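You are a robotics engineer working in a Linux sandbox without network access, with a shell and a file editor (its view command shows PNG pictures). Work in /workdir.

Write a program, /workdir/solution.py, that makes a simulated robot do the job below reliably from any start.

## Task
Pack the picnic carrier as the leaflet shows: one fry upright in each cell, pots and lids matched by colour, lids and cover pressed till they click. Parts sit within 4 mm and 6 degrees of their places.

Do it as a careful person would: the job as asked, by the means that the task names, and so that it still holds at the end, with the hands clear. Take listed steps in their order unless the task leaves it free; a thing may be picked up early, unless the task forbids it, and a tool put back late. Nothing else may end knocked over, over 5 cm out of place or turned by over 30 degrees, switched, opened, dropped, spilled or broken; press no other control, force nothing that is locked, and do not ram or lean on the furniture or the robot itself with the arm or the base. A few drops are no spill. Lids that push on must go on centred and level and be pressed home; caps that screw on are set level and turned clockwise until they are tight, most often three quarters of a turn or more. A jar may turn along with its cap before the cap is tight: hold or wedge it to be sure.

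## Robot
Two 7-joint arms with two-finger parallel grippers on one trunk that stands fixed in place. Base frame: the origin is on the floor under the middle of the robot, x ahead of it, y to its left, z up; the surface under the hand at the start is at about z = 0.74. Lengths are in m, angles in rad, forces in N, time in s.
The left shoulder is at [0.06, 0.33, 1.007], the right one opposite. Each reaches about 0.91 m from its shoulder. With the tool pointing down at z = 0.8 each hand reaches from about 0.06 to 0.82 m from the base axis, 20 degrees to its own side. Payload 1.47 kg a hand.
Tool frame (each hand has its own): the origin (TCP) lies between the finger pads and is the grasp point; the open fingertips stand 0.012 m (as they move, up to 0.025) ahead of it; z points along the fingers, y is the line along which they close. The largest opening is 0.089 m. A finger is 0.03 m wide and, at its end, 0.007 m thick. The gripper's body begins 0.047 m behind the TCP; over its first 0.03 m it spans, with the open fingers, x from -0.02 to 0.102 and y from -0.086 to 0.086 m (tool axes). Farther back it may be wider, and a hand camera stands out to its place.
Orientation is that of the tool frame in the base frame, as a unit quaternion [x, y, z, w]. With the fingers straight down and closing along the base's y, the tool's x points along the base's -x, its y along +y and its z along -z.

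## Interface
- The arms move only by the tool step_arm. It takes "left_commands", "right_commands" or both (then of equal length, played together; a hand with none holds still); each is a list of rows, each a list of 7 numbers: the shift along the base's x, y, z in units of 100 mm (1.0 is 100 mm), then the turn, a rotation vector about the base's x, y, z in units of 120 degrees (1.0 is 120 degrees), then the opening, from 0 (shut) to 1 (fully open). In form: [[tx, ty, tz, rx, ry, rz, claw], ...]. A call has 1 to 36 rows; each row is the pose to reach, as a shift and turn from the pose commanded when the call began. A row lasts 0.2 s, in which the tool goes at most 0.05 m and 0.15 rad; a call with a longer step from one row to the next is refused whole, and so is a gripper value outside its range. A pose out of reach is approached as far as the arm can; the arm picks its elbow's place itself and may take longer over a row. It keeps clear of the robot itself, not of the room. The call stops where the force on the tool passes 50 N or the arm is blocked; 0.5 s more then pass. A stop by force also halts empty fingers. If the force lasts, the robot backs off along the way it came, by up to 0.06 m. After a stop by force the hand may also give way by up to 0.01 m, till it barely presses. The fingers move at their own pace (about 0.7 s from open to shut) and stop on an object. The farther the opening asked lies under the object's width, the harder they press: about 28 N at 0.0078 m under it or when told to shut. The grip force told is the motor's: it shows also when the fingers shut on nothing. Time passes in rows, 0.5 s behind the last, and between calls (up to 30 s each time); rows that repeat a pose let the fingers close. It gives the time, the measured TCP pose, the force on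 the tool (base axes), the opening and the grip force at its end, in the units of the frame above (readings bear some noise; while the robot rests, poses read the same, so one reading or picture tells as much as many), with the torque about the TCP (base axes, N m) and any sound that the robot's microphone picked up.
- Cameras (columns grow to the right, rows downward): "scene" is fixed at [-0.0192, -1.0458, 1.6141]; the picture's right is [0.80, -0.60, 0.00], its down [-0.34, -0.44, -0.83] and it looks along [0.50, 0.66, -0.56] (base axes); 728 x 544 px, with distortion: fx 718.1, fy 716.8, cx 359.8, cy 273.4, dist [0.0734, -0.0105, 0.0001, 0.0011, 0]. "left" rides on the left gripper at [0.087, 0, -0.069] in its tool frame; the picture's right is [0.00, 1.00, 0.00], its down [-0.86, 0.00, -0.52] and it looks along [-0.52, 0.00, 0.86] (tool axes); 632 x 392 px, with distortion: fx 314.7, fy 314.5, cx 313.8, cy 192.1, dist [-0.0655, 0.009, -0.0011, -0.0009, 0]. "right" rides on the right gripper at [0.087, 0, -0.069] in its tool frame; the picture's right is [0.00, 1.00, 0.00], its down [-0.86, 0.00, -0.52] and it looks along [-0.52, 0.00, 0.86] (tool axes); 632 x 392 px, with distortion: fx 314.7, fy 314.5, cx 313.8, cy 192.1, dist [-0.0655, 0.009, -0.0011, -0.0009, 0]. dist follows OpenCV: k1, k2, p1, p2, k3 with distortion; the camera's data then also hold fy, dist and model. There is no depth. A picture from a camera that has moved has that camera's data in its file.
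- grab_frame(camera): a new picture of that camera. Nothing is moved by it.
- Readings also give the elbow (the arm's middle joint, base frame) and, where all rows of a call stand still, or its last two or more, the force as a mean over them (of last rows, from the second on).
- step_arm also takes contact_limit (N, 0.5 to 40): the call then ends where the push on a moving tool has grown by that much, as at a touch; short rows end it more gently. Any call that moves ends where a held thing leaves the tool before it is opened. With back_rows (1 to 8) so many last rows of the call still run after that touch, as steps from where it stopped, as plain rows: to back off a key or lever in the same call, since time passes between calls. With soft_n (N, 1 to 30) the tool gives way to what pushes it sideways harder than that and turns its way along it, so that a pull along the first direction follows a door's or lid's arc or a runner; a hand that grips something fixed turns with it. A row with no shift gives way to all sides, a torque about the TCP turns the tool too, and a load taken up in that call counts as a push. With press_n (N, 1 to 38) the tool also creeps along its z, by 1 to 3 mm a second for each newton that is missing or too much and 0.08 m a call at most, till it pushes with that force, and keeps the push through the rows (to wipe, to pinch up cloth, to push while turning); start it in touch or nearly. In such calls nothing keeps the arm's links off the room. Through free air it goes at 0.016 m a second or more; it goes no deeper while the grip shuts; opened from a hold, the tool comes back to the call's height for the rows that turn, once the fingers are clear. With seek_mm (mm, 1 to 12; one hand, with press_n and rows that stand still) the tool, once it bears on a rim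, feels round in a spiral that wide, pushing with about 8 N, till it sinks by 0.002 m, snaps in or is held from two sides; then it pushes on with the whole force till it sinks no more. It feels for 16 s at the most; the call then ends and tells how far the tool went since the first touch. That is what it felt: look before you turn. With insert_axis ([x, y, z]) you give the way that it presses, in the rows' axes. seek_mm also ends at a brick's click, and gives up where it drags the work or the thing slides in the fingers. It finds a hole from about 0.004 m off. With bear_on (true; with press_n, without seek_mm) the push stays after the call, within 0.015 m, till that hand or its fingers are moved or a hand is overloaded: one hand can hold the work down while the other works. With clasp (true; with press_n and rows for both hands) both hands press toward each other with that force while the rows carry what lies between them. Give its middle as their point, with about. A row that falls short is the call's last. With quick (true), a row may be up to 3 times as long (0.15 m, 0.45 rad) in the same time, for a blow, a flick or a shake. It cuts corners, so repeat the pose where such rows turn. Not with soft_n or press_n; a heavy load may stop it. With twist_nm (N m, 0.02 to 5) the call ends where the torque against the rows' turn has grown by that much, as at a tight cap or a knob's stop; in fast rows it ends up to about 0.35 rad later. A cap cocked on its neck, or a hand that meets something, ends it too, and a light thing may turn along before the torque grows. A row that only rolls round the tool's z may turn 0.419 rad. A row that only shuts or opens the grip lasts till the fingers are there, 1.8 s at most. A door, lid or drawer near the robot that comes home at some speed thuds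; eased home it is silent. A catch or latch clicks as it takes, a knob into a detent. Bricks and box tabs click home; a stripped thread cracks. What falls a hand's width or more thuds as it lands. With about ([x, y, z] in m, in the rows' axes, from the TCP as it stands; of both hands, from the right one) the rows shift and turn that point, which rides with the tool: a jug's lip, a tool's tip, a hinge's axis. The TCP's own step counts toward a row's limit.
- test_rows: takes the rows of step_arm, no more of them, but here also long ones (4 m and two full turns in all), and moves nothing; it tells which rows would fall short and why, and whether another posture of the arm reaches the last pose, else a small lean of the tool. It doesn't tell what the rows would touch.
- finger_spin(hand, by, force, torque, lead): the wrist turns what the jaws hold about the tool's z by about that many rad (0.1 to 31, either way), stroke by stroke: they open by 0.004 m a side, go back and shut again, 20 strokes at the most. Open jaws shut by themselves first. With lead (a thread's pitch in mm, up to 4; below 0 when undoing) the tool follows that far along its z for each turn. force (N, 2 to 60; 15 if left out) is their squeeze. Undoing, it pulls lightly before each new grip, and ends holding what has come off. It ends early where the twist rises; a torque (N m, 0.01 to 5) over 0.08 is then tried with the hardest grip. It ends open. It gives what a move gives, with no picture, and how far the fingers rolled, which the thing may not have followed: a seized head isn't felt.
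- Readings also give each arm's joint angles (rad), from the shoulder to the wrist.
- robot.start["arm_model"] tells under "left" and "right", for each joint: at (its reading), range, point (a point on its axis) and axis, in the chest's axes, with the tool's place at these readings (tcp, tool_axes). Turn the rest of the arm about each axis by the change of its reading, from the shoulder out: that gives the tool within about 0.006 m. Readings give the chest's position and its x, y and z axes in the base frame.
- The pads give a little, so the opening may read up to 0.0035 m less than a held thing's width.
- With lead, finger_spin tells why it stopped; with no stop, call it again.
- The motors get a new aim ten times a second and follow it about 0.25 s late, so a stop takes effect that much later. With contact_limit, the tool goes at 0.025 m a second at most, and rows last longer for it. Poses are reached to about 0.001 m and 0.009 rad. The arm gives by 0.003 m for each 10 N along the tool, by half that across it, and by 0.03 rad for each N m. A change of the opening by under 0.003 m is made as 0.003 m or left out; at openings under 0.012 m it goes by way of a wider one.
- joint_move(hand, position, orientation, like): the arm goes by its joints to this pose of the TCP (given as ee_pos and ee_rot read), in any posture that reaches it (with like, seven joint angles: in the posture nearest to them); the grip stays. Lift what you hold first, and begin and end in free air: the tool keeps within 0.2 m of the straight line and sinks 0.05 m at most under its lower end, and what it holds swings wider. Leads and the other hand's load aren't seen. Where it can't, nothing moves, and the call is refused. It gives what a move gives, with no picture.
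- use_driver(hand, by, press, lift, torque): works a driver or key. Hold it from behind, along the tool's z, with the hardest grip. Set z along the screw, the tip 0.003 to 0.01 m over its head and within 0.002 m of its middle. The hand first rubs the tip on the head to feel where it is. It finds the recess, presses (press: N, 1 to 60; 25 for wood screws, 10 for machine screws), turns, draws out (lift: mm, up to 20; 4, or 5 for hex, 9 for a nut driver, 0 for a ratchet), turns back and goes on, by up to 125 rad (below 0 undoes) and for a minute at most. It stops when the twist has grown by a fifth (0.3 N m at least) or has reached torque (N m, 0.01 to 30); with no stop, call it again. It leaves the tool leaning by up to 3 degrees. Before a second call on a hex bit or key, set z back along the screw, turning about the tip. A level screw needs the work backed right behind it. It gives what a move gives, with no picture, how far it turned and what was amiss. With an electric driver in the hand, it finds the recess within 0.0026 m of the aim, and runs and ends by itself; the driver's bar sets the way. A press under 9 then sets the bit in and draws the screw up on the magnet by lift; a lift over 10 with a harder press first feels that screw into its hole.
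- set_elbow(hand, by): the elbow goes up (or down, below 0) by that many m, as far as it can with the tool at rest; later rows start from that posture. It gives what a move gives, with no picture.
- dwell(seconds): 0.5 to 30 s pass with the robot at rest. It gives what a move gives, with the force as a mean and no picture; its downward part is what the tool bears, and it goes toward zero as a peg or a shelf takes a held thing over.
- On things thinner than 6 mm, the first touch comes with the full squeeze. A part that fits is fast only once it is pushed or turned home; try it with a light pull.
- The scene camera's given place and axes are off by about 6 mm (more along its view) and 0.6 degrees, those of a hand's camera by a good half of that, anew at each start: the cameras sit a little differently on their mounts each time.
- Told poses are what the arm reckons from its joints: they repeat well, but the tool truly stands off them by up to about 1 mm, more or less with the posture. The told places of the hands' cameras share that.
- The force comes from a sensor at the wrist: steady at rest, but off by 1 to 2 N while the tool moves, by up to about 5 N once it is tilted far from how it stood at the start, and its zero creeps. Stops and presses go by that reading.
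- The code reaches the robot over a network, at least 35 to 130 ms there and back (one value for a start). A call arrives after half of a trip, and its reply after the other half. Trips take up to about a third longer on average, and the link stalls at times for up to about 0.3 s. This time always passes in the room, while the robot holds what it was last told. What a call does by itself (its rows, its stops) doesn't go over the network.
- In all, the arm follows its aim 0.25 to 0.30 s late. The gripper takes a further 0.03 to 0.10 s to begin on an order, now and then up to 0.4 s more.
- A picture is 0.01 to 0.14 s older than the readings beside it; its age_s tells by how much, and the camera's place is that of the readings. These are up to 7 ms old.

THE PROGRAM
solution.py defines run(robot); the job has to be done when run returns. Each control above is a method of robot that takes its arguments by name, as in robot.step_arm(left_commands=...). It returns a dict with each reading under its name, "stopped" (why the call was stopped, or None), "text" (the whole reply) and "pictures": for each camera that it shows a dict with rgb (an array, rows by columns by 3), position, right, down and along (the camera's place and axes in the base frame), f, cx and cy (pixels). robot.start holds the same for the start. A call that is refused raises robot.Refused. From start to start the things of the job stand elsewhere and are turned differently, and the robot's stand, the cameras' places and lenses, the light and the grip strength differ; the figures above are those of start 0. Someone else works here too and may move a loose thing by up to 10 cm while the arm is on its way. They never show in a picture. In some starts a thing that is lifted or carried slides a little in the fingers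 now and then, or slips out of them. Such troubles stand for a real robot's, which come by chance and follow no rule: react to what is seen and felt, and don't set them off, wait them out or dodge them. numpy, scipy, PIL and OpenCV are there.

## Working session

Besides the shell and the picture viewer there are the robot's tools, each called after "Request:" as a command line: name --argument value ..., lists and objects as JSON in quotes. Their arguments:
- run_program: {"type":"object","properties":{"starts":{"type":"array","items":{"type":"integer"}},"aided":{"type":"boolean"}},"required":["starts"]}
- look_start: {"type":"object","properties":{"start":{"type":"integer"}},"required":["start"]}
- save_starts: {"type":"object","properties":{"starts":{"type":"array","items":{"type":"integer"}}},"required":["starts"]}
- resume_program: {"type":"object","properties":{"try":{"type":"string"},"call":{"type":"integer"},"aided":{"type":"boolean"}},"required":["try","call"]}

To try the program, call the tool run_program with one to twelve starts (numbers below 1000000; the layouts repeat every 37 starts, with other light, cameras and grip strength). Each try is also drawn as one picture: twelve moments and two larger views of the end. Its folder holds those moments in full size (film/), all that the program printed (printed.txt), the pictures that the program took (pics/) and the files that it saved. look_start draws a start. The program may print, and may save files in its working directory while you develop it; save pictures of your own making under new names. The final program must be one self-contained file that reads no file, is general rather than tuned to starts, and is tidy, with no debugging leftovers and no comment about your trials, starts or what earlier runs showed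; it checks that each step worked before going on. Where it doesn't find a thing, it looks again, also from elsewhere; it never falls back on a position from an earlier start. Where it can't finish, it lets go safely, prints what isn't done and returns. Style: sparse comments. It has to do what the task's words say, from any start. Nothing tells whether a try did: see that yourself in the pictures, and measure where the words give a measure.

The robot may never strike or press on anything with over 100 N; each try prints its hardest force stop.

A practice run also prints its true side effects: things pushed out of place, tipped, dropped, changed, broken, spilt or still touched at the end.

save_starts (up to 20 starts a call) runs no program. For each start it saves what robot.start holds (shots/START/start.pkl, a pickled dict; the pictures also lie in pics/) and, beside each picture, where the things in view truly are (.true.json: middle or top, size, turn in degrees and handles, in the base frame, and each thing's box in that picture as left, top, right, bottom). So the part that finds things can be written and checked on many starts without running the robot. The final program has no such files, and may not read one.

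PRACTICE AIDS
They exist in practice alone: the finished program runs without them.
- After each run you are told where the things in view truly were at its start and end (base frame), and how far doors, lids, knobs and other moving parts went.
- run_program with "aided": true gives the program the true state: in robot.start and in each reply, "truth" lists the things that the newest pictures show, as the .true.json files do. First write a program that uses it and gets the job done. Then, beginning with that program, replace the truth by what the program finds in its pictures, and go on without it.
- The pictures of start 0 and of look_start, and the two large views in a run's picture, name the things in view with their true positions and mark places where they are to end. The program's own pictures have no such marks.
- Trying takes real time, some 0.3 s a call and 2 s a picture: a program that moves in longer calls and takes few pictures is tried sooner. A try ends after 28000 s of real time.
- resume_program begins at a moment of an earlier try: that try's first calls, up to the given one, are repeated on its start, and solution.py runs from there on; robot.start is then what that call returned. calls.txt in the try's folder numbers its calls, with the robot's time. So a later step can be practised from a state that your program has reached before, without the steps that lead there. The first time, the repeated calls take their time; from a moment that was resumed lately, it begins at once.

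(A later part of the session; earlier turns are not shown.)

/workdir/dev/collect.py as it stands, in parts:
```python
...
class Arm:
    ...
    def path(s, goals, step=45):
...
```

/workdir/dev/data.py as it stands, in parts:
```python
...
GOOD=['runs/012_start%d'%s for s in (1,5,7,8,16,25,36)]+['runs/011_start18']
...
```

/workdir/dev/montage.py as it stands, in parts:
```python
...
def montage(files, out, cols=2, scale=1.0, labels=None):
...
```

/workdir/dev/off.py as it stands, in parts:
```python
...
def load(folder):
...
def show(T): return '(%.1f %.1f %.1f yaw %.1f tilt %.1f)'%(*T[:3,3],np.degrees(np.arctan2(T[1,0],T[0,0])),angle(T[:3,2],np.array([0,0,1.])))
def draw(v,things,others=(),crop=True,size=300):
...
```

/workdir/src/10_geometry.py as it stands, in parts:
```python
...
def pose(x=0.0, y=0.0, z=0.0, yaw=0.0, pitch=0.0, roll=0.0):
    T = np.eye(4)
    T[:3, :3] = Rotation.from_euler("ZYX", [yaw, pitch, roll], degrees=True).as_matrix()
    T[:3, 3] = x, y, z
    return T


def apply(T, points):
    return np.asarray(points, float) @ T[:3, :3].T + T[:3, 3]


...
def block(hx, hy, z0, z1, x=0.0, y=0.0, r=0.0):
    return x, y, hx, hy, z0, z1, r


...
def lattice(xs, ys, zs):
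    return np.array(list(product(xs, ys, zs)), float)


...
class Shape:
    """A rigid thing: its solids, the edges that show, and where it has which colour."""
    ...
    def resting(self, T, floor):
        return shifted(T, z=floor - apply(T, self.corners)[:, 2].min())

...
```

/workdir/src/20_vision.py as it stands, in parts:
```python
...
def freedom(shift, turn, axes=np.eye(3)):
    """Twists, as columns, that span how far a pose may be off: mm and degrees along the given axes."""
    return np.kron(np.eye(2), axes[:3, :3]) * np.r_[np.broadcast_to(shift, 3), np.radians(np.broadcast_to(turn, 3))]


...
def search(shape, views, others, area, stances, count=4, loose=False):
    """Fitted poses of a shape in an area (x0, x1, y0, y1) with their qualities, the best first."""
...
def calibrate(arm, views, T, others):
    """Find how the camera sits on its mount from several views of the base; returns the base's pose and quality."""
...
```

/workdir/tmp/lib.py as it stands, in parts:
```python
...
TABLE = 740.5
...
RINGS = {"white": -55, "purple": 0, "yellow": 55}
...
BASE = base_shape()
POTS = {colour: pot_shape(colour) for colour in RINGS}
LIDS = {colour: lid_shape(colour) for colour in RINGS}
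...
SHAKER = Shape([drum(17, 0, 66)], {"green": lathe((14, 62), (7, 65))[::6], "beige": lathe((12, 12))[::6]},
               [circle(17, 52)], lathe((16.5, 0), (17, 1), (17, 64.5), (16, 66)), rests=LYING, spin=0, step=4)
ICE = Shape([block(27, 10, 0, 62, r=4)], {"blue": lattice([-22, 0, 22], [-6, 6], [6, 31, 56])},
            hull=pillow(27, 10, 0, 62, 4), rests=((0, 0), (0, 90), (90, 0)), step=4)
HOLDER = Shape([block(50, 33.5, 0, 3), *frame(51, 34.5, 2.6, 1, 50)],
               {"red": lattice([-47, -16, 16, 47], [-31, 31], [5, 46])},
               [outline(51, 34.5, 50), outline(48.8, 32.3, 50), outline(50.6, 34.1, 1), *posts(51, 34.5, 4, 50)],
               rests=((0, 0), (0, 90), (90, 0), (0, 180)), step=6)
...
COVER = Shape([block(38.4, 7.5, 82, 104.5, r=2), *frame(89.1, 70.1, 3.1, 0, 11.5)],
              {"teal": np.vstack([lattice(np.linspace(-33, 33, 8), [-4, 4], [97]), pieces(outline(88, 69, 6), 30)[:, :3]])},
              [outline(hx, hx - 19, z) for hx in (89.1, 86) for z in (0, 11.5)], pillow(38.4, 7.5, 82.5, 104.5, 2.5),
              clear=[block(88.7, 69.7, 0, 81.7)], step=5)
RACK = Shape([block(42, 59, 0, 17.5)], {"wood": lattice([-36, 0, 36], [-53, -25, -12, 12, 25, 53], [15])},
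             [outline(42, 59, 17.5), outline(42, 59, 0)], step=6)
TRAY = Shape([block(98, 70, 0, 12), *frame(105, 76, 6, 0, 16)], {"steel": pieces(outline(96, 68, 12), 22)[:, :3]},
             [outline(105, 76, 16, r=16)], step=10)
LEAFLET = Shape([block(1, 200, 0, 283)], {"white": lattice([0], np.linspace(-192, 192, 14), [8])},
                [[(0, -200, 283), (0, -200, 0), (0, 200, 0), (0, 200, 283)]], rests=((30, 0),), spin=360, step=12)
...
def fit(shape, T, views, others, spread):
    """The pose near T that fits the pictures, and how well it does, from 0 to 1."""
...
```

```bash
cd /workdir && cat dev/off.py dev/data.py dev/arm1.py dev/collect.py dev/build.py tmp/t1.py dev/truth.py dev/montage.py dev/showpk.py
```

```text
import sys,time; sys.path[:0]=['/workdir/dev','/workdir/tmp']
import build
from lib import *
from data import *
from montage import montage
class FakeArm:
    def __init__(s,side): s.side=side; s.mount=np.eye(4); s.grey=None
def load(folder):
    M=raw(folder); arms={k:FakeArm(k) for k in('left','right')}; V=[]
    for c in M:
        if folder in HALF and c['side']=='left': continue
        a=arms[c['side']]; a.T=c['T']; a.width=c['opening']; v=View(c,a); v.tag=c['tag']; V.append(v)
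    for a in arms.values():
        vs=[v for v in V if v.arm is a and v.tag=='survey']
        if vs: a.grey=table_grey(vs)
    return V,arms,truths(M)
def show(T): return '(%.1f %.1f %.1f yaw %.1f tilt %.1f)'%(*T[:3,3],np.degrees(np.arctan2(T[1,0],T[0,0])),angle(T[:3,2],np.array([0,0,1.])))
def draw(v,things,others=(),crop=True,size=300):
    uv=np.vstack([np.zeros((0,2))]+[v.project(v.edges(s,T,others)[0]) for s,T in things])
    if crop:
        al=np.vstack([v.project(apply(T,s.corners)) for s,T in things]); c=(al.max(0)+al.min(0))/2; h=np.ptp(al,axis=0).max()/2*1.15+6; k=size/(2*h); o=c-h; W=H=size
    else: k=size/632; o=np.zeros(2); W,H=size,int(392*k)
    im=cv2.warpAffine(v.rgb[...,::-1].copy(),np.array([[k,0,-o[0]*k],[0,k,-o[1]*k]]),(W,H),flags=cv2.INTER_CUBIC); im=np.clip(im*1.2,0,255).astype(np.uint8)
    for p in (uv-o)*k: cv2.circle(im,tuple((p*16).astype(int).tolist()),16,(255,0,255),-1,cv2.LINE_AA,4)
    return im
import glob, json, pickle, cv2, numpy as np, os
def raw(folder):
    meta=pickle.load(open(folder+'/exp.pkl','rb'))
    files=[f for f in sorted(glob.glob(folder+'/pics/*.png')) if not os.path.basename(f).startswith('000_')]
    assert len(files)==len(meta),(len(files),len(meta))
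    for m,f in zip(meta,files): m['rgb']=cv2.imread(f)[...,::-1].copy()
    return meta
GOOD=['runs/012_start%d'%s for s in (1,5,7,8,16,25,36)]+['runs/011_start18']
HALF=['runs/012_start%d'%s for s in (3,12,13,27,33)]
def truths(meta):
    T={}
    for c in meta:
        for t in c['truth']: T[(t['name'],tuple(t['centre']))]=t
    return list(T.values())
import numpy as np, cv2, pickle, time
from scipy.spatial.transform import Rotation

DOWN = np.diag([-1.0, 1.0, -1.0])
SPAN = 88.9
def rot(vec): return Rotation.from_rotvec(vec).as_matrix()
def rotvec(R): return Rotation.from_matrix(R).as_rotvec()
def pose(x=0.0, y=0.0, z=0.0, yaw=0.0, pitch=0.0, roll=0.0):
    T = np.eye(4)
    T[:3, :3] = Rotation.from_euler("ZYX", [yaw, pitch, roll], degrees=True).as_matrix()
    T[:3, 3] = x, y, z
    return T
def tool(x, y, z, yaw, lean=0.0, side=0.0):
    return pose(x, y, z, yaw, -lean, side) @ pose(pitch=180)
def split(R):
    axis = np.cross([0, 0, -1], R[:, 2]); n = np.linalg.norm(axis)
    swing = axis / max(n, 1e-9) * np.arctan2(n, -R[2, 2])
    flat = rot(-swing) @ R @ DOWN
    return swing, np.arctan2(flat[1, 0], flat[0, 0])
def tipz(w): return np.interp(w, [0, 22, 49, 70, 89], [24.5, 25, 23, 18.5, 12])
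PICS = []
class Arm:
    def __init__(s, robot, side):
        s.robot, s.side, s.sign = robot, side, 1 if side == "left" else -1
        s.open = SPAN; s.read(robot.start); s.yaw = split(s.T[:3, :3])[1]
    def read(s, r):
        s.r = r; s.T = np.eye(4)
        s.T[:3, :3] = Rotation.from_quat(r[s.side + "_ee_rot"]).as_matrix()
        s.T[:3, 3] = np.array(r[s.side + "_ee_pos"]) * 1000
    def unwind(s, T):
        yaw = split(T[:3, :3])[1]; az = np.arctan2(T[1, 3] - 330 * s.sign, T[0, 3] - 60)
        return az + s.sign * ((s.sign * (yaw - az) + 0.1) % (2 * np.pi) - 0.1)
    def path(s, goals, step=45):
        T0, y0 = s.T, s.yaw; out = []
        for T in goals:
            s0, s1, y1 = split(T0[:3, :3])[0], split(T[:3, :3])[0], s.unwind(T)
            n = int(max(np.linalg.norm(T[:3, 3] - T0[:3, 3]) / step, (abs(y1 - y0) + np.linalg.norm(s1 - s0)) / 0.14)) + 1
            for k in np.arange(1, n + 1) / n:
                M = T0 + (T - T0) * k
                M[:3, :3] = rot(s0 + (s1 - s0) * k) @ rot([0, 0, y0 + (y1 - y0) * k]) @ DOWN
                out.append(M)
            T0, y0 = T, y1
        return out
    def rows(s, poses):
        return [[*((T[:3, 3] - s.T[:3, 3]) / 100), *(rotvec(T[:3, :3] @ s.T[:3, :3].T) / np.radians(120)), s.open / SPAN] for T in poses]
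    def go(s, *goals, opening=None, step=45, settle=0, tag='', **kw):
        if opening is not None: s.open = opening
        while True:
            P = s.path(goals, step); last = len(P) <= 20
            P = P[:20]
            t = time.time()
            r = s.robot.step_arm(**{s.side + "_commands": s.rows(P + P[-1:] * (settle if last else 0))}, **kw); s.read(r)
            y = split(s.T[:3, :3])[1]; y0 = s.yaw
            for T in P:
                yy = split(T[:3, :3])[1]; y0 += (yy - y0 + np.pi) % (2 * np.pi) - np.pi
            s.yaw = y0 + (y - y0 + np.pi) % (2 * np.pi) - np.pi
            e = np.linalg.norm(s.T[:3, 3] - P[-1][:3, 3])
            if e > 4 and not kw: print('SHORT', s.side, round(e, 1), r['stopped'], r[s.side + '_joint angles'])
            if last or r['stopped'] or e > 4: break
        if tag: s.info(tag + ' err ' + str((s.T[:3, 3] - goals[-1][:3, 3]).round(1)))
        return r
    def info(s, tag):
        r = s.r; d = s.side
        extra = [l for l in r['text'].split('\n') if not l.startswith(('left', 'right', 'chest', 'clock'))]
        print(tag, 'p', s.T[:3, 3].round(1), 'F', r[d + '_wrist_force'], 'T', r[d + '_wrist_torque'], 'open', r[d + '_opening'], r[d + '_gripper_force'], 'q', r[d + '_joint angles'], extra)
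    def grip(s, w, tag=''):
        s.open = w
        s.read(s.robot.step_arm(**{s.side + "_commands": [[0] * 6 + [w / SPAN]] * 2}))
        if tag: s.info(tag)
    def snap(s, tag=''):
        g = s.robot.grab_frame(camera=s.side)
        c = dict(g['pictures'][s.side]); c.update(T=s.T.copy(), tag=tag, side=s.side, truth=g.get('truth'), opening=s.r[s.side + '_opening'] * 1000, q=s.r[s.side + '_joint angles'])
        PICS.append(c); return c
def up(T, d): return pose(z=d) @ T
import numpy as np, cv2, pickle, time
from scipy.spatial.transform import Rotation

DOWN = np.diag([-1.0, 1.0, -1.0])
SPAN = 88.9
def rot(vec): return Rotation.from_rotvec(vec).as_matrix()
def rotvec(R): return Rotation.from_matrix(R).as_rotvec()
def pose(x=0.0, y=0.0, z=0.0, yaw=0.0, pitch=0.0, roll=0.0):
    T = np.eye(4)
    T[:3, :3] = Rotation.from_euler("ZYX", [yaw, pitch, roll], degrees=True).as_matrix()
    T[:3, 3] = x, y, z
    return T
def tool(x, y, z, yaw, lean=0.0, side=0.0):
    return pose(x, y, z, yaw, -lean, side) @ pose(pitch=180)
def split(R):
    axis = np.cross([0, 0, -1], R[:, 2]); n = np.linalg.norm(axis)
    swing = axis / max(n, 1e-9) * np.arctan2(n, -R[2, 2])
    flat = rot(-swing) @ R @ DOWN
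    return swing, np.arctan2(flat[1, 0], flat[0, 0])
def tipz(w): return np.interp(w, [0, 22, 49, 70, 89], [24.5, 25, 23, 18.5, 12])
PICS = []
class Arm:
    def __init__(s, robot, side):
        s.robot, s.side, s.sign = robot, side, 1 if side == "left" else -1
        s.open = SPAN; s.read(robot.start); s.yaw = split(s.T[:3, :3])[1]
    def read(s, r):
        s.r = r; s.T = np.eye(4)
        s.T[:3, :3] = Rotation.from_quat(r[s.side + "_ee_rot"]).as_matrix()
        s.T[:3, 3] = np.array(r[s.side + "_ee_pos"]) * 1000
    def unwind(s, T):
        yaw = split(T[:3, :3])[1]; az = np.arctan2(T[1, 3] - 330 * s.sign, T[0, 3] - 60)
        return az + s.sign * ((s.sign * (yaw - az) + 0.1) % (2 * np.pi) - 0.1)
    def path(s, goals, step=45):
        T0, y0 = s.T, s.yaw; out = []
        for T in goals:
            s0, s1, y1 = split(T0[:3, :3])[0], split(T[:3, :3])[0], s.unwind(T)
            n = int(max(np.linalg.norm(T[:3, 3] - T0[:3, 3]) / step, (abs(y1 - y0) + np.linalg.norm(s1 - s0)) / 0.14)) + 1
            for k in np.arange(1, n + 1) / n:
                M = T0 + (T - T0) * k
                M[:3, :3] = rot(s0 + (s1 - s0) * k) @ rot([0, 0, y0 + (y1 - y0) * k]) @ DOWN
                out.append(M)
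            T0, y0 = T, y1
        return out
    def rows(s, poses):
        return [[*((T[:3, 3] - s.T[:3, 3]) / 100), *(rotvec(T[:3, :3] @ s.T[:3, :3].T) / np.radians(120)), s.open / SPAN] for T in poses]
    def go(s, *goals, opening=None, step=45, settle=0, tag='', **kw):
        if opening is not None: s.open = opening
        while True:
            P = s.path(goals, step); last = len(P) <= 20
            P = P[:20]
            t = time.time()
            r = s.robot.step_arm(**{s.side + "_commands": s.rows(P + P[-1:] * (settle if last else 0))}, **kw); s.read(r)
            y = split(s.T[:3, :3])[1]; y0 = s.yaw
            for T in P:
                yy = split(T[:3, :3])[1]; y0 += (yy - y0 + np.pi) % (2 * np.pi) - np.pi
            s.yaw = y0 + (y - y0 + np.pi) % (2 * np.pi) - np.pi
            e = np.linalg.norm(s.T[:3, 3] - P[-1][:3, 3])
            if e > 4 and not kw: print('SHORT', s.side, round(e, 1), r['stopped'], r[s.side + '_joint angles'])
            if last or r['stopped'] or e > 4: break
        if tag: s.info(tag + ' err ' + str((s.T[:3, 3] - goals[-1][:3, 3]).round(1)))
        return r
    def info(s, tag):
        r = s.r; d = s.side
        extra = [l for l in r['text'].split('\n') if not l.startswith(('left', 'right', 'chest', 'clock'))]
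        print(tag, 'p', s.T[:3, 3].round(1), 'F', r[d + '_wrist_force'], 'T', r[d + '_wrist_torque'], 'open', r[d + '_opening'], r[d + '_gripper_force'], 'q', r[d + '_joint angles'], extra)
    def grip(s, w, tag=''):
        s.open = w
        s.read(s.robot.step_arm(**{s.side + "_commands": [[0] * 6 + [w / SPAN]] * 2}))
        if tag: s.info(tag)
    def snap(s, tag=''):
        g = s.robot.grab_frame(camera=s.side)
        c = dict(g['pictures'][s.side]); c.update(T=s.T.copy(), tag=tag, side=s.side, truth=g.get('truth'), opening=s.r[s.side + '_opening'] * 1000, q=s.r[s.side + '_joint angles'])
        PICS.append(c); return c
def up(T, d): return pose(z=d) @ T
CAMP = np.array([87, 0, -69.]); CAMA = np.array([-0.517, 0, 0.856])
def slack(sign, T):
    z = T[:3, 2]; d = T[:3, 3] - 246.7 * z - [60, 330 * sign, 1007]; a = d @ z
    return 648.8 - np.hypot(a, np.linalg.norm(d - a * z) - 76)
def aim(P, yaw, lean, d):
    T = tool(0, 0, 0, yaw, lean); T[:3, 3] = P - T[:3, :3] @ (CAMA * d + CAMP); return T
def run(robot):
    L, R = Arm(robot, 'left'), Arm(robot, 'right')
    R.go(tool(330, -400, 1080, -60)); L.go(tool(330, 400, 1080, 60))
    B = None
    for a in (L, R):
        s = a.sign
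        for x, y in ((540, 380), (720, 350), (720, 40), (540, 70)):
            a.go(aim(np.array([x, y * s, 740]), 180, -31, 400), settle=1); c = a.snap('survey')
            for t in c['truth']:
                if t['name'] == 'carrier base': B = np.array(t['centre']) * 1000
        az = np.degrees(np.arctan2(B[1] - 330 * s, B[0] - 60)); u = np.array([np.cos(np.radians(az)), np.sin(np.radians(az)), 0])
        for yaw, lean in ((290, 0), (180, -15), (90, 0), (25, 0)):
            T = aim(B, az + s * yaw, lean, 270)
            while slack(s, T) < 25: T[:3, 3] -= 5 * u
            a.go(T, settle=2); a.snap('cal')
        a.go(tool(330, 400 * s, 1080, 60 * s))
    for c in PICS: del c['rgb']
    pickle.dump(PICS, open('exp.pkl', 'wb'))
import glob
open('/workdir/tmp/lib.py','w').write(''.join(open(f).read() for f in sorted(glob.glob('/workdir/src/*.py'))).rstrip()+'\n')
import sys; sys.path.insert(0,'dev')
from off import *
AREA=(300,950,-650,650)
for f in GOOD:
    V,arms,TR=load(f); S=[v for v in V if v.tag=='survey']
    t=time.time(); r=search(BASE,S,[],AREA,[BASE.resting(np.eye(4),TABLE)]); t=time.time()-t
    b=[x for x in TR if x['name']=='carrier base'][0]
    print(f,b['centre'],b['yaw'],show(r[0][0]),[round(q,2) for _,q in r],'%.1fs'%t)
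    for a in arms.values():
        t=time.time(); T,q=calibrate(a,[v for v in V if v.arm is a and v.tag=='cal'],r[0][0],[])
        print('   ',a.side,show(T),round(q,2),a.mount[:3,3].round(1),(rotvec(a.mount)*1000).round(1),'%.1fs'%(time.time()-t))
import json, numpy as np
def truth(s):
    T={}
    for c in ['scene','left','right']:
        for t in json.load(open(f'/workdir/shots/{s}/pics/000_{c}.true.json'))['things']:
            T[(t['name'],tuple(t.get('centre',t.get('top'))))]=t
    return list(T.values())
import sys, cv2, numpy as np
def montage(files, out, cols=2, scale=1.0, labels=None):
    ims=[cv2.imread(f) if isinstance(f,str) else f for f in files]
    h=max(i.shape[0] for i in ims); w=max(i.shape[1] for i in ims)
    rows=(len(ims)+cols-1)//cols
    M=np.zeros((rows*h,cols*w,3),np.uint8)
    for k,i in enumerate(ims):
        i=i.copy()
        if labels: cv2.putText(i,str(labels[k]),(5,20),0,0.6,(0,255,255),2)
        M[k//cols*h:k//cols*h+i.shape[0],k%cols*w:k%cols*w+i.shape[1]]=i
    if scale!=1: M=cv2.resize(M,None,fx=scale,fy=scale,interpolation=cv2.INTER_AREA if scale<1 else cv2.INTER_CUBIC)
    cv2.imwrite(out,M)
if __name__=='__main__':
    montage(sys.argv[4:],sys.argv[1],int(sys.argv[2]),float(sys.argv[3]),[f[-22:] for f in sys.argv[4:]])
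import sys,pickle; sys.path.insert(0,'/workdir/dev')
from montage import montage
P=pickle.load(open(sys.argv[1],'rb')); idx=[int(i) for i in sys.argv[4:]] or range(len(P))
montage([P[i]['rgb'][...,::-1].copy() for i in idx],'/workdir/tmp/m.png',int(sys.argv[2]),float(sys.argv[3]),['%d %s'%(i,P[i].get('tag','')) for i in idx])
```

View /workdir/start0/pics/000_scene.png

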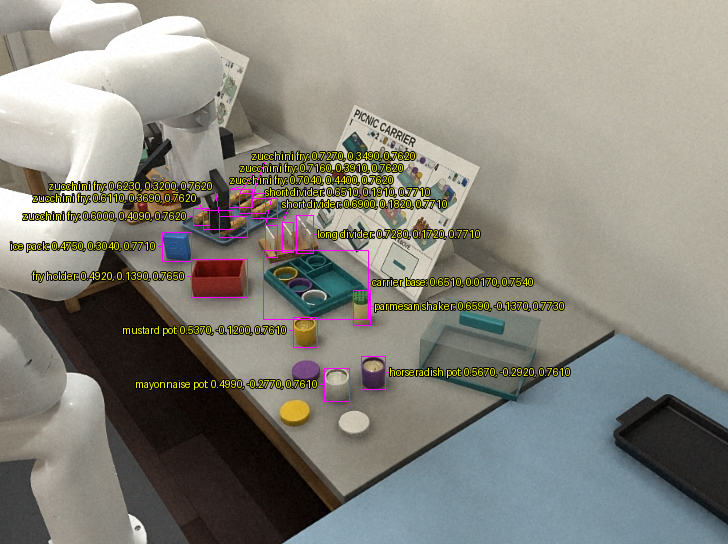

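```bash
cd /workdir && cat > tmp/t2.py <<'EOF'
import sys; sys.path.insert(0,'dev')
from off import *
import pickle
AREA=(300,950,-650,650)
out={}
for f in GOOD:
    V,arms,TR=load(f); S=[v for v in V if v.tag=='survey']
    r=search(BASE,S,[],AREA,[BASE.resting(np.eye(4),TABLE)])
    B={}
    for a in arms.values():
        B[a.side],q=calibrate(a,[v for v in V if v.arm is a and v.tag=='cal'],r[0][0],[])
    out[f]=({k:a.mount for k,a in arms.items()},B)
pickle.dump(out,open('tmp/cal.pkl','wb'))
EOF
python tmp/t2.py; cat >> dev/off.py <<'EOF'
import pickle
def loadcal(f):
    V,arms,TR=load(f); m,B=pickle.load(open('/workdir/tmp/cal.pkl','rb'))[f]
    for k,a in arms.items(): a.mount=m[k]
    return V,arms,TR,B
EOF
cat > tmp/t3.py <<'EOF'
import sys; sys.path.insert(0,'dev')
from off import *
AREA=(300,950,-650,650)
for f in GOOD[:int(sys.argv[1])]:
    V,arms,TR,B=loadcal(f); S=[v for v in V if v.tag=='survey']
    print(f)
    if f==GOOD[0]:
        for t in TR: print('   ',t)
    others=[(BASE,B['left'])]
    for name,shape in [('leaflet',LEAFLET),('cover',COVER),('tray',TRAY),('rack',RACK),('holder',HOLDER),('ice',ICE),('shaker',SHAKER)]+[('pot'+c,POTS[c]) for c in RINGS]+[('lid'+c,LIDS[c]) for c in RINGS]:
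        t=time.time(); r=search(shape,S,others,AREA,[shape.resting(shape.rests[0],TABLE)]); t=time.time()-t
        print('  ',name,show(r[0][0]) if r else None,[round(float(q),2) for _,q in r],'%.1fs'%t)
EOF
python tmp/t3.py 2
```

```text
runs/012_start1
    {'name': 'carrier base', 'centre': [0.533, -0.048, 0.754], 'size': [0.182, 0.144, 0.028], 'yaw': -98.0, 'tilt': 0, 'foot_top_z': [0.74, 0.768]}
    {'name': 'mayonnaise pot', 'centre': [0.424, -0.294, 0.761], 'size': [0.044, 0.044, 0.042], 'yaw': -79.0, 'tilt': 0, 'foot_top_z': [0.74, 0.782]}
    {'name': 'horseradish pot', 'centre': [0.43, -0.433, 0.761], 'size': [0.044, 0.044, 0.042], 'yaw': -113.0, 'tilt': 0, 'foot_top_z': [0.74, 0.782]}
    {'name': 'mustard pot', 'centre': [0.567, -0.208, 0.761], 'size': [0.044, 0.044, 0.042], 'yaw': -85.0, 'tilt': 0, 'foot_top_z': [0.74, 0.782]}
    {'name': 'ice pack', 'centre': [0.362, 0.225, 0.771], 'size': [0.054, 0.02, 0.062], 'yaw': -64.0, 'tilt': 0, 'foot_top_z': [0.74, 0.802]}
    {'name': 'parmesan shaker', 'centre': [0.38, -0.14, 0.773], 'size': [0.034, 0.034, 0.066], 'yaw': 112.0, 'tilt': 0, 'foot_top_z': [0.74, 0.806]}
    {'name': 'fry holder', 'centre': [0.37, 0.042, 0.765], 'size': [0.102, 0.069, 0.05], 'yaw': -118.0, 'tilt': 0, 'foot_top_z': [0.74, 0.79]}
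    {'name': 'long divider', 'centre': [0.555, 0.118, 0.771], 'size': [0.095, 0.003, 0.05], 'yaw': -89.0, 'tilt': 0, 'foot_top_z': [0.746, 0.796]}
    {'name': 'short divider', 'centre': [0.515, 0.117, 0.771], 'size': [0.062, 0.003, 0.05], 'yaw': -89.0, 'tilt': 0, 'foot_top_z': [0.746, 0.796]}
    {'name': 'short divider', 'centre': [0.475, 0.117, 0.771], 'size': [0.062, 0.003, 0.05], 'yaw': -89.0, 'tilt': 0, 'foot_top_z': [0.746, 0.796]}
    {'name': 'zucchini fry', 'centre': [0.562, 0.343, 0.762], 'size': [0.021, 0.019, 0.076], 'yaw': -77.0, 'tilt': 90, 'foot_top_z': [0.753, 0.772]}
    {'name': 'zucchini fry', 'centre': [0.569, 0.302, 0.762], 'size': [0.021, 0.019, 0.076], 'yaw': -84.0, 'tilt': 90, 'foot_top_z': [0.753, 0.772]}
    {'name': 'zucchini fry', 'centre': [0.577, 0.253, 0.762], 'size': [0.021, 0.019, 0.076], 'yaw': -78.0, 'tilt': 90, 'foot_top_z': [0.753, 0.772]}
    {'name': 'zucchini fry', 'centre': [0.667, 0.364, 0.762], 'size': [0.021, 0.019, 0.076], 'yaw': -82.0, 'tilt': 90, 'foot_top_z': [0.753, 0.772]}
    {'name': 'zucchini fry', 'centre': [0.676, 0.315, 0.762], 'size': [0.021, 0.019, 0.076], 'yaw': -76.0, 'tilt': 90, 'foot_top_z': [0.753, 0.772]}
    {'name': 'zucchini fry', 'centre': [0.683, 0.272, 0.762], 'size': [0.021, 0.019, 0.076], 'yaw': -80.0, 'tilt': 90, 'foot_top_z': [0.753, 0.772]}
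   leaflet (316.4 -587.8 742.2 yaw -14.7 tilt 30.0) [0.35, 0.31, 0.26, 0.22] 1.3s
   cover (601.9 -358.3 741.3 yaw -1.3 tilt 0.0) [0.54, 0.45, 0.41, 0.34] 8.1s
   tray (617.8 307.9 738.4 yaw 9.5 tilt 0.0) [0.86, 0.38, 0.28, 0.25] 1.8s
   rack (517.0 117.6 739.6 yaw 90.6 tilt 0.0) [0.72, 0.72, 0.59, 0.58] 2.3s
   holder (370.7 43.2 740.5 yaw 62.0 tilt 0.0) [0.8, 0.54, 0.45, 0.45] 2.3s
   ice (362.3 225.9 740.9 yaw 118.3 tilt 0.0) [0.7, 0.6, 0.57, 0.34] 4.1s
   shaker (378.8 -141.0 740.7 yaw -1.8 tilt 0.0) [0.86, 0.32, 0.3, 0.14] 0.6s
   potwhite (423.1 -294.5 740.8 yaw -1.4 tilt 0.0) [0.69, 0.25, 0.25, 0.19] 0.9s
   potpurple (427.6 -434.0 740.2 yaw -2.5 tilt 0.0) [0.8, 0.26, 0.22, 0.17] 0.4s
   potyellow (566.6 -208.2 739.3 yaw 5.2 tilt 0.0) [0.85, 0.6, 0.24, 0.21] 0.4s
   lidwhite (355.1 -413.7 740.7 yaw -4.1 tilt 0.0) [0.87, 0.31, 0.31, 0.25] 0.9s
   lidpurple (459.6 -191.4 739.1 yaw -26.3 tilt 0.0) [0.72, 0.7, 0.68, 0.33] 0.5s
   lidyellow (343.1 -277.6 739.2 yaw -7.4 tilt 0.0) [0.91, 0.91, 0.45, 0.44] 0.4s
runs/012_start5
   leaflet (832.9 85.3 741.4 yaw -7.1 tilt 30.0) [0.39, 0.37, 0.36, 0.29] 1.1s
   cover (682.3 -359.6 741.9 yaw 95.1 tilt 0.0) [0.64, 0.59, 0.47, 0.4] 9.8s
   tray (687.6 358.7 740.8 yaw 172.8 tilt 0.0) [0.79, 0.37, 0.34, 0.27] 2.0s
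   rack (608.6 201.5 740.1 yaw 88.0 tilt 0.0) [0.6, 0.6, 0.45, 0.32] 3.0s
   holder (455.9 176.2 740.4 yaw 86.7 tilt 0.0) [0.78, 0.77, 0.47, 0.41] 2.6s
   ice (458.7 308.5 740.1 yaw 1.1 tilt 0.0) [0.74, 0.73, 0.54, 0.41] 4.2s
   shaker (670.2 13.2 741.2 yaw 4.3 tilt 0.0) [0.78, 0.78, 0.43, 0.39] 0.6s
   potwhite (645.4 -153.1 741.9 yaw -0.4 tilt 0.0) [0.75, 0.29, 0.29, 0.25] 0.8s
   potpurple (557.3 -278.2 740.0 yaw 6.0 tilt 0.0) [0.69, 0.28, 0.28, 0.26] 0.4s
   potyellow (579.3 -171.1 741.5 yaw -5.8 tilt 0.0) [0.82, 0.82, 0.25, 0.22] 0.4s
   lidwhite (466.2 -392.4 741.6 yaw 9.5 tilt 0.0) [0.88, 0.3, 0.28, 0.26] 0.7s
   lidpurple (436.5 -170.7 741.2 yaw 9.4 tilt 0.0) [0.75, 0.75, 0.74, 0.71] 0.3s
   lidyellow (454.5 -302.1 741.4 yaw -10.6 tilt 0.0) [0.74, 0.74, 0.5, 0.45] 0.4s
```

```bash
cd /workdir && cat > tmp/t4.py <<'EOF'
import sys; sys.path.insert(0,'dev')
from off import *
AREA=(300,950,-650,650)
f=GOOD[int(sys.argv[1])]
V,arms,TR,B=loadcal(f); S=[v for v in V if v.tag=='survey']
montage([v.rgb[...,::-1].copy() for v in S],'tmp/m.png',3,0.85,list(range(8)))
EOF
python tmp/t4.py 0
```

```text
(no output)
```

View /workdir/tmp/m.png

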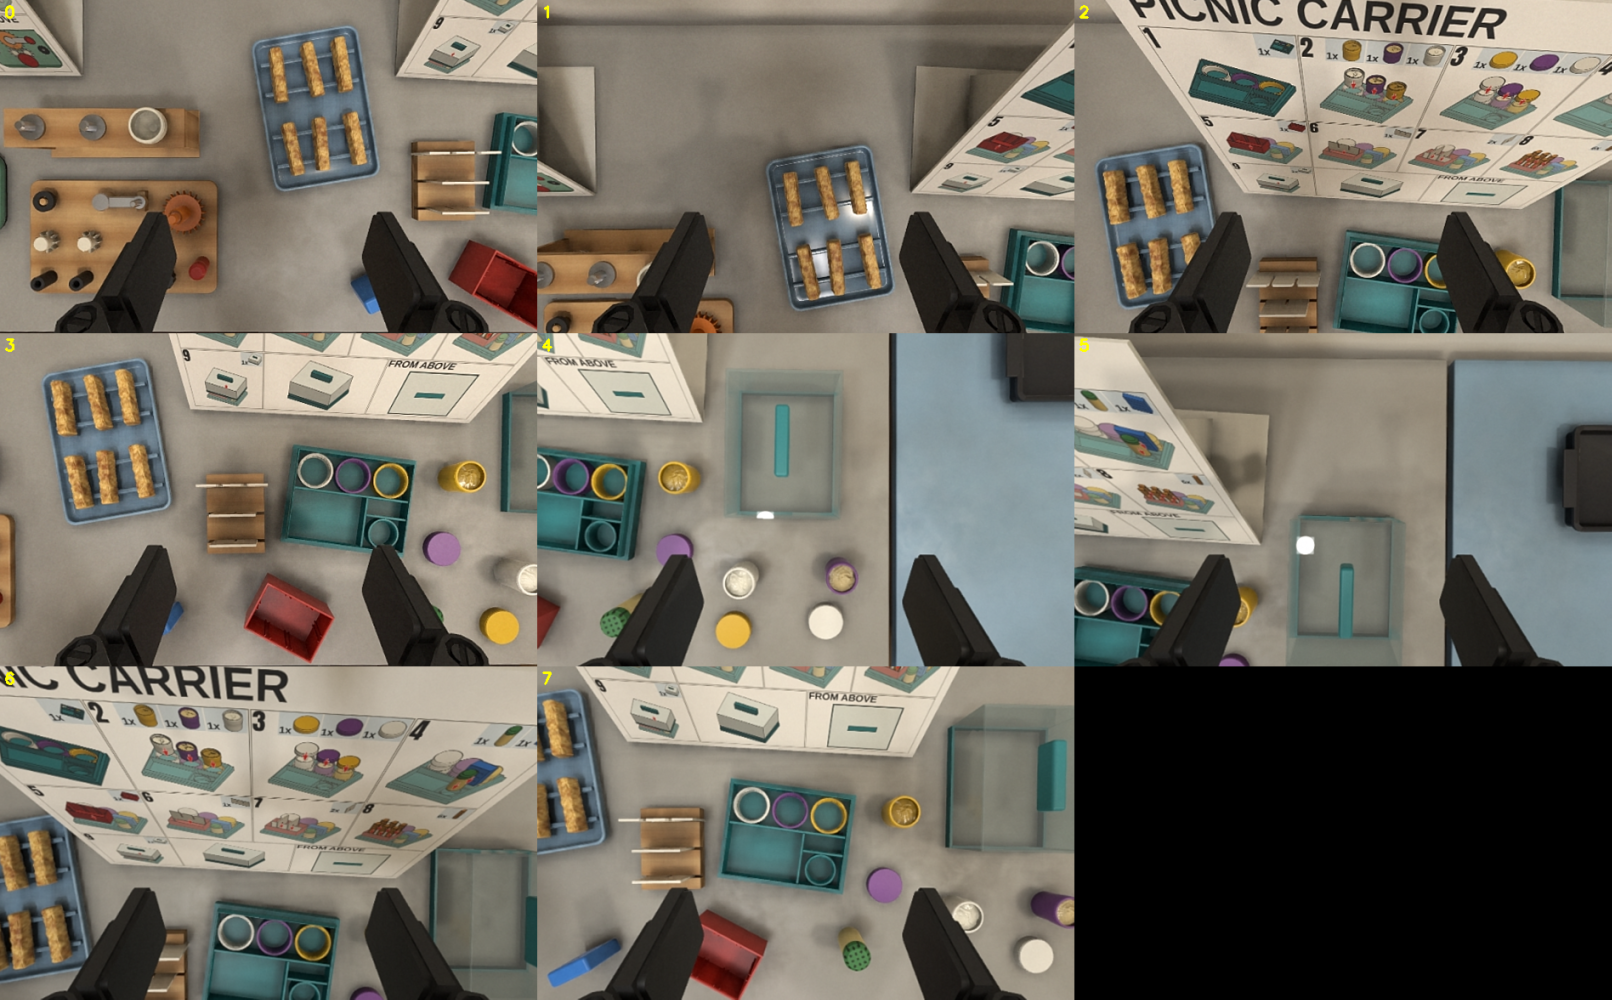

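```bash
cd /workdir && cat > tmp/t5.py <<'EOF'
import sys; sys.path.insert(0,'dev')
from off import *
f=GOOD[0]
V,arms,TR,B=loadcal(f); S=[v for v in V if v.tag=='survey']
def back(v,u,w,z=TABLE):
    r=v.T[:3,:3]@inv(v.K)@[u,w,1]; return v.T[:3,3]+r*(z-v.T[2,3])/r[2]
ims=[]
for i in (0,1,2,3,5,6):
    im=S[i].rgb[...,::-1].copy()
    T=pose(660,-20,TABLE,-3,30)
    ims.append(im)
print(back(S[3],190/.85,72/.85),back(S[3],470/.85,88/.85))
T,q=fit(LEAFLET,pose(660,-20,TABLE,-3,30),S,[],freedom((15,15,1),(0,2,3)))
print(show(T),q)
montage([draw(S[i],[(LEAFLET,T)],crop=False,size=632) for i in (1,2,5,6)],'tmp/m.png',2,1)
EOF
python tmp/t5.py
```

```text
[680.01610309 187.65591371 740.5       ] [ 653.39097737 -238.72936596  740.5       ]
(658.8 -25.2 741.0 yaw -4.8 tilt 30.4) 0.6539708212918368
```

View /workdir/tmp/m.png

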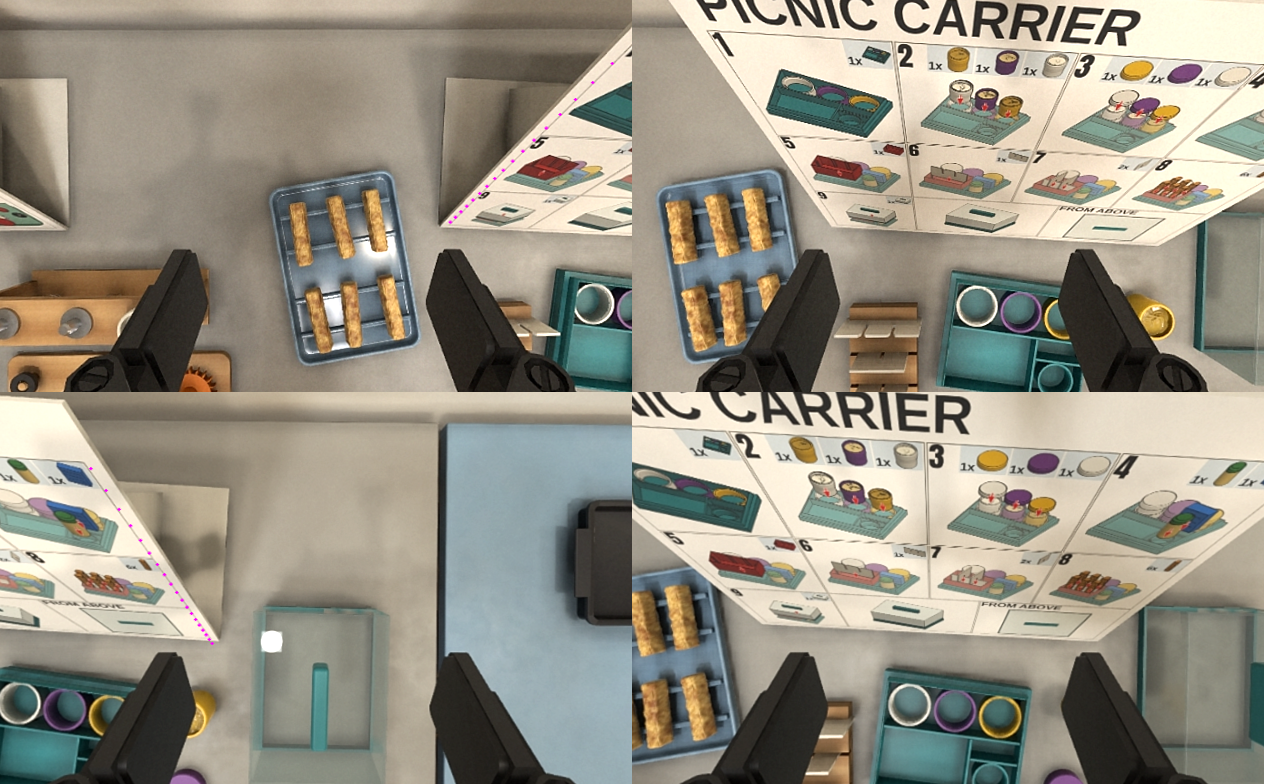

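```bash
cd /workdir && cat > tmp/t5.py <<'EOF'
import sys; sys.path.insert(0,'dev')
from off import *
f=GOOD[0]
V,arms,TR,B=loadcal(f); S=[v for v in V if v.tag=='survey']
for hy in (206,208,210,212,214,216):
  for pitch in (30,):
    L=Shape([block(2, hy, 0, 297,x=2)], {"white": lattice([0], np.linspace(-192, 192, 14), [8])},
                [[(0, -hy, 297), (0, -hy, 0), (0, hy, 0), (0, hy, 297)]], rests=((30, 0),), spin=360, step=12)
    T,q=fit(L,pose(664,-25,TABLE,-4,pitch),S,[],freedom((6,6,3),(0,2,2)))
    print(hy,show(T),q)
    if hy==212: keep=L,T
L,T=keep
v=S[5]; r=v.T[:3,:3]@inv(v.K)@[68,8,1]; o=apply(inv(T),v.T[:3,3]); r=T[:3,:3].T@r; print('corner',o-r*o[0]/r[0])
montage([draw(S[i],[(L,T)],crop=False,size=632) for i in (1,2,5,6)],'tmp/m.png',2,1)
EOF
python tmp/t5.py
```

```text
206 (661.0 -27.4 744.7 yaw -3.2 tilt 30.0) 0.7237907553768232
208 (663.3 -24.8 738.1 yaw -3.2 tilt 29.6) 0.5974505796959692
210 (661.2 -23.2 745.0 yaw -3.1 tilt 30.1) 0.7710945267611712
212 (660.8 -24.7 745.7 yaw -3.3 tilt 30.1) 0.7962726326361256
214 (661.0 -19.8 746.2 yaw -3.3 tilt 31.6) 0.6133635001352582
216 (660.9 -29.1 745.0 yaw -3.2 tilt 30.0) 0.668178899503284
corner [   0.         -213.36059703  302.2134884 ]
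```

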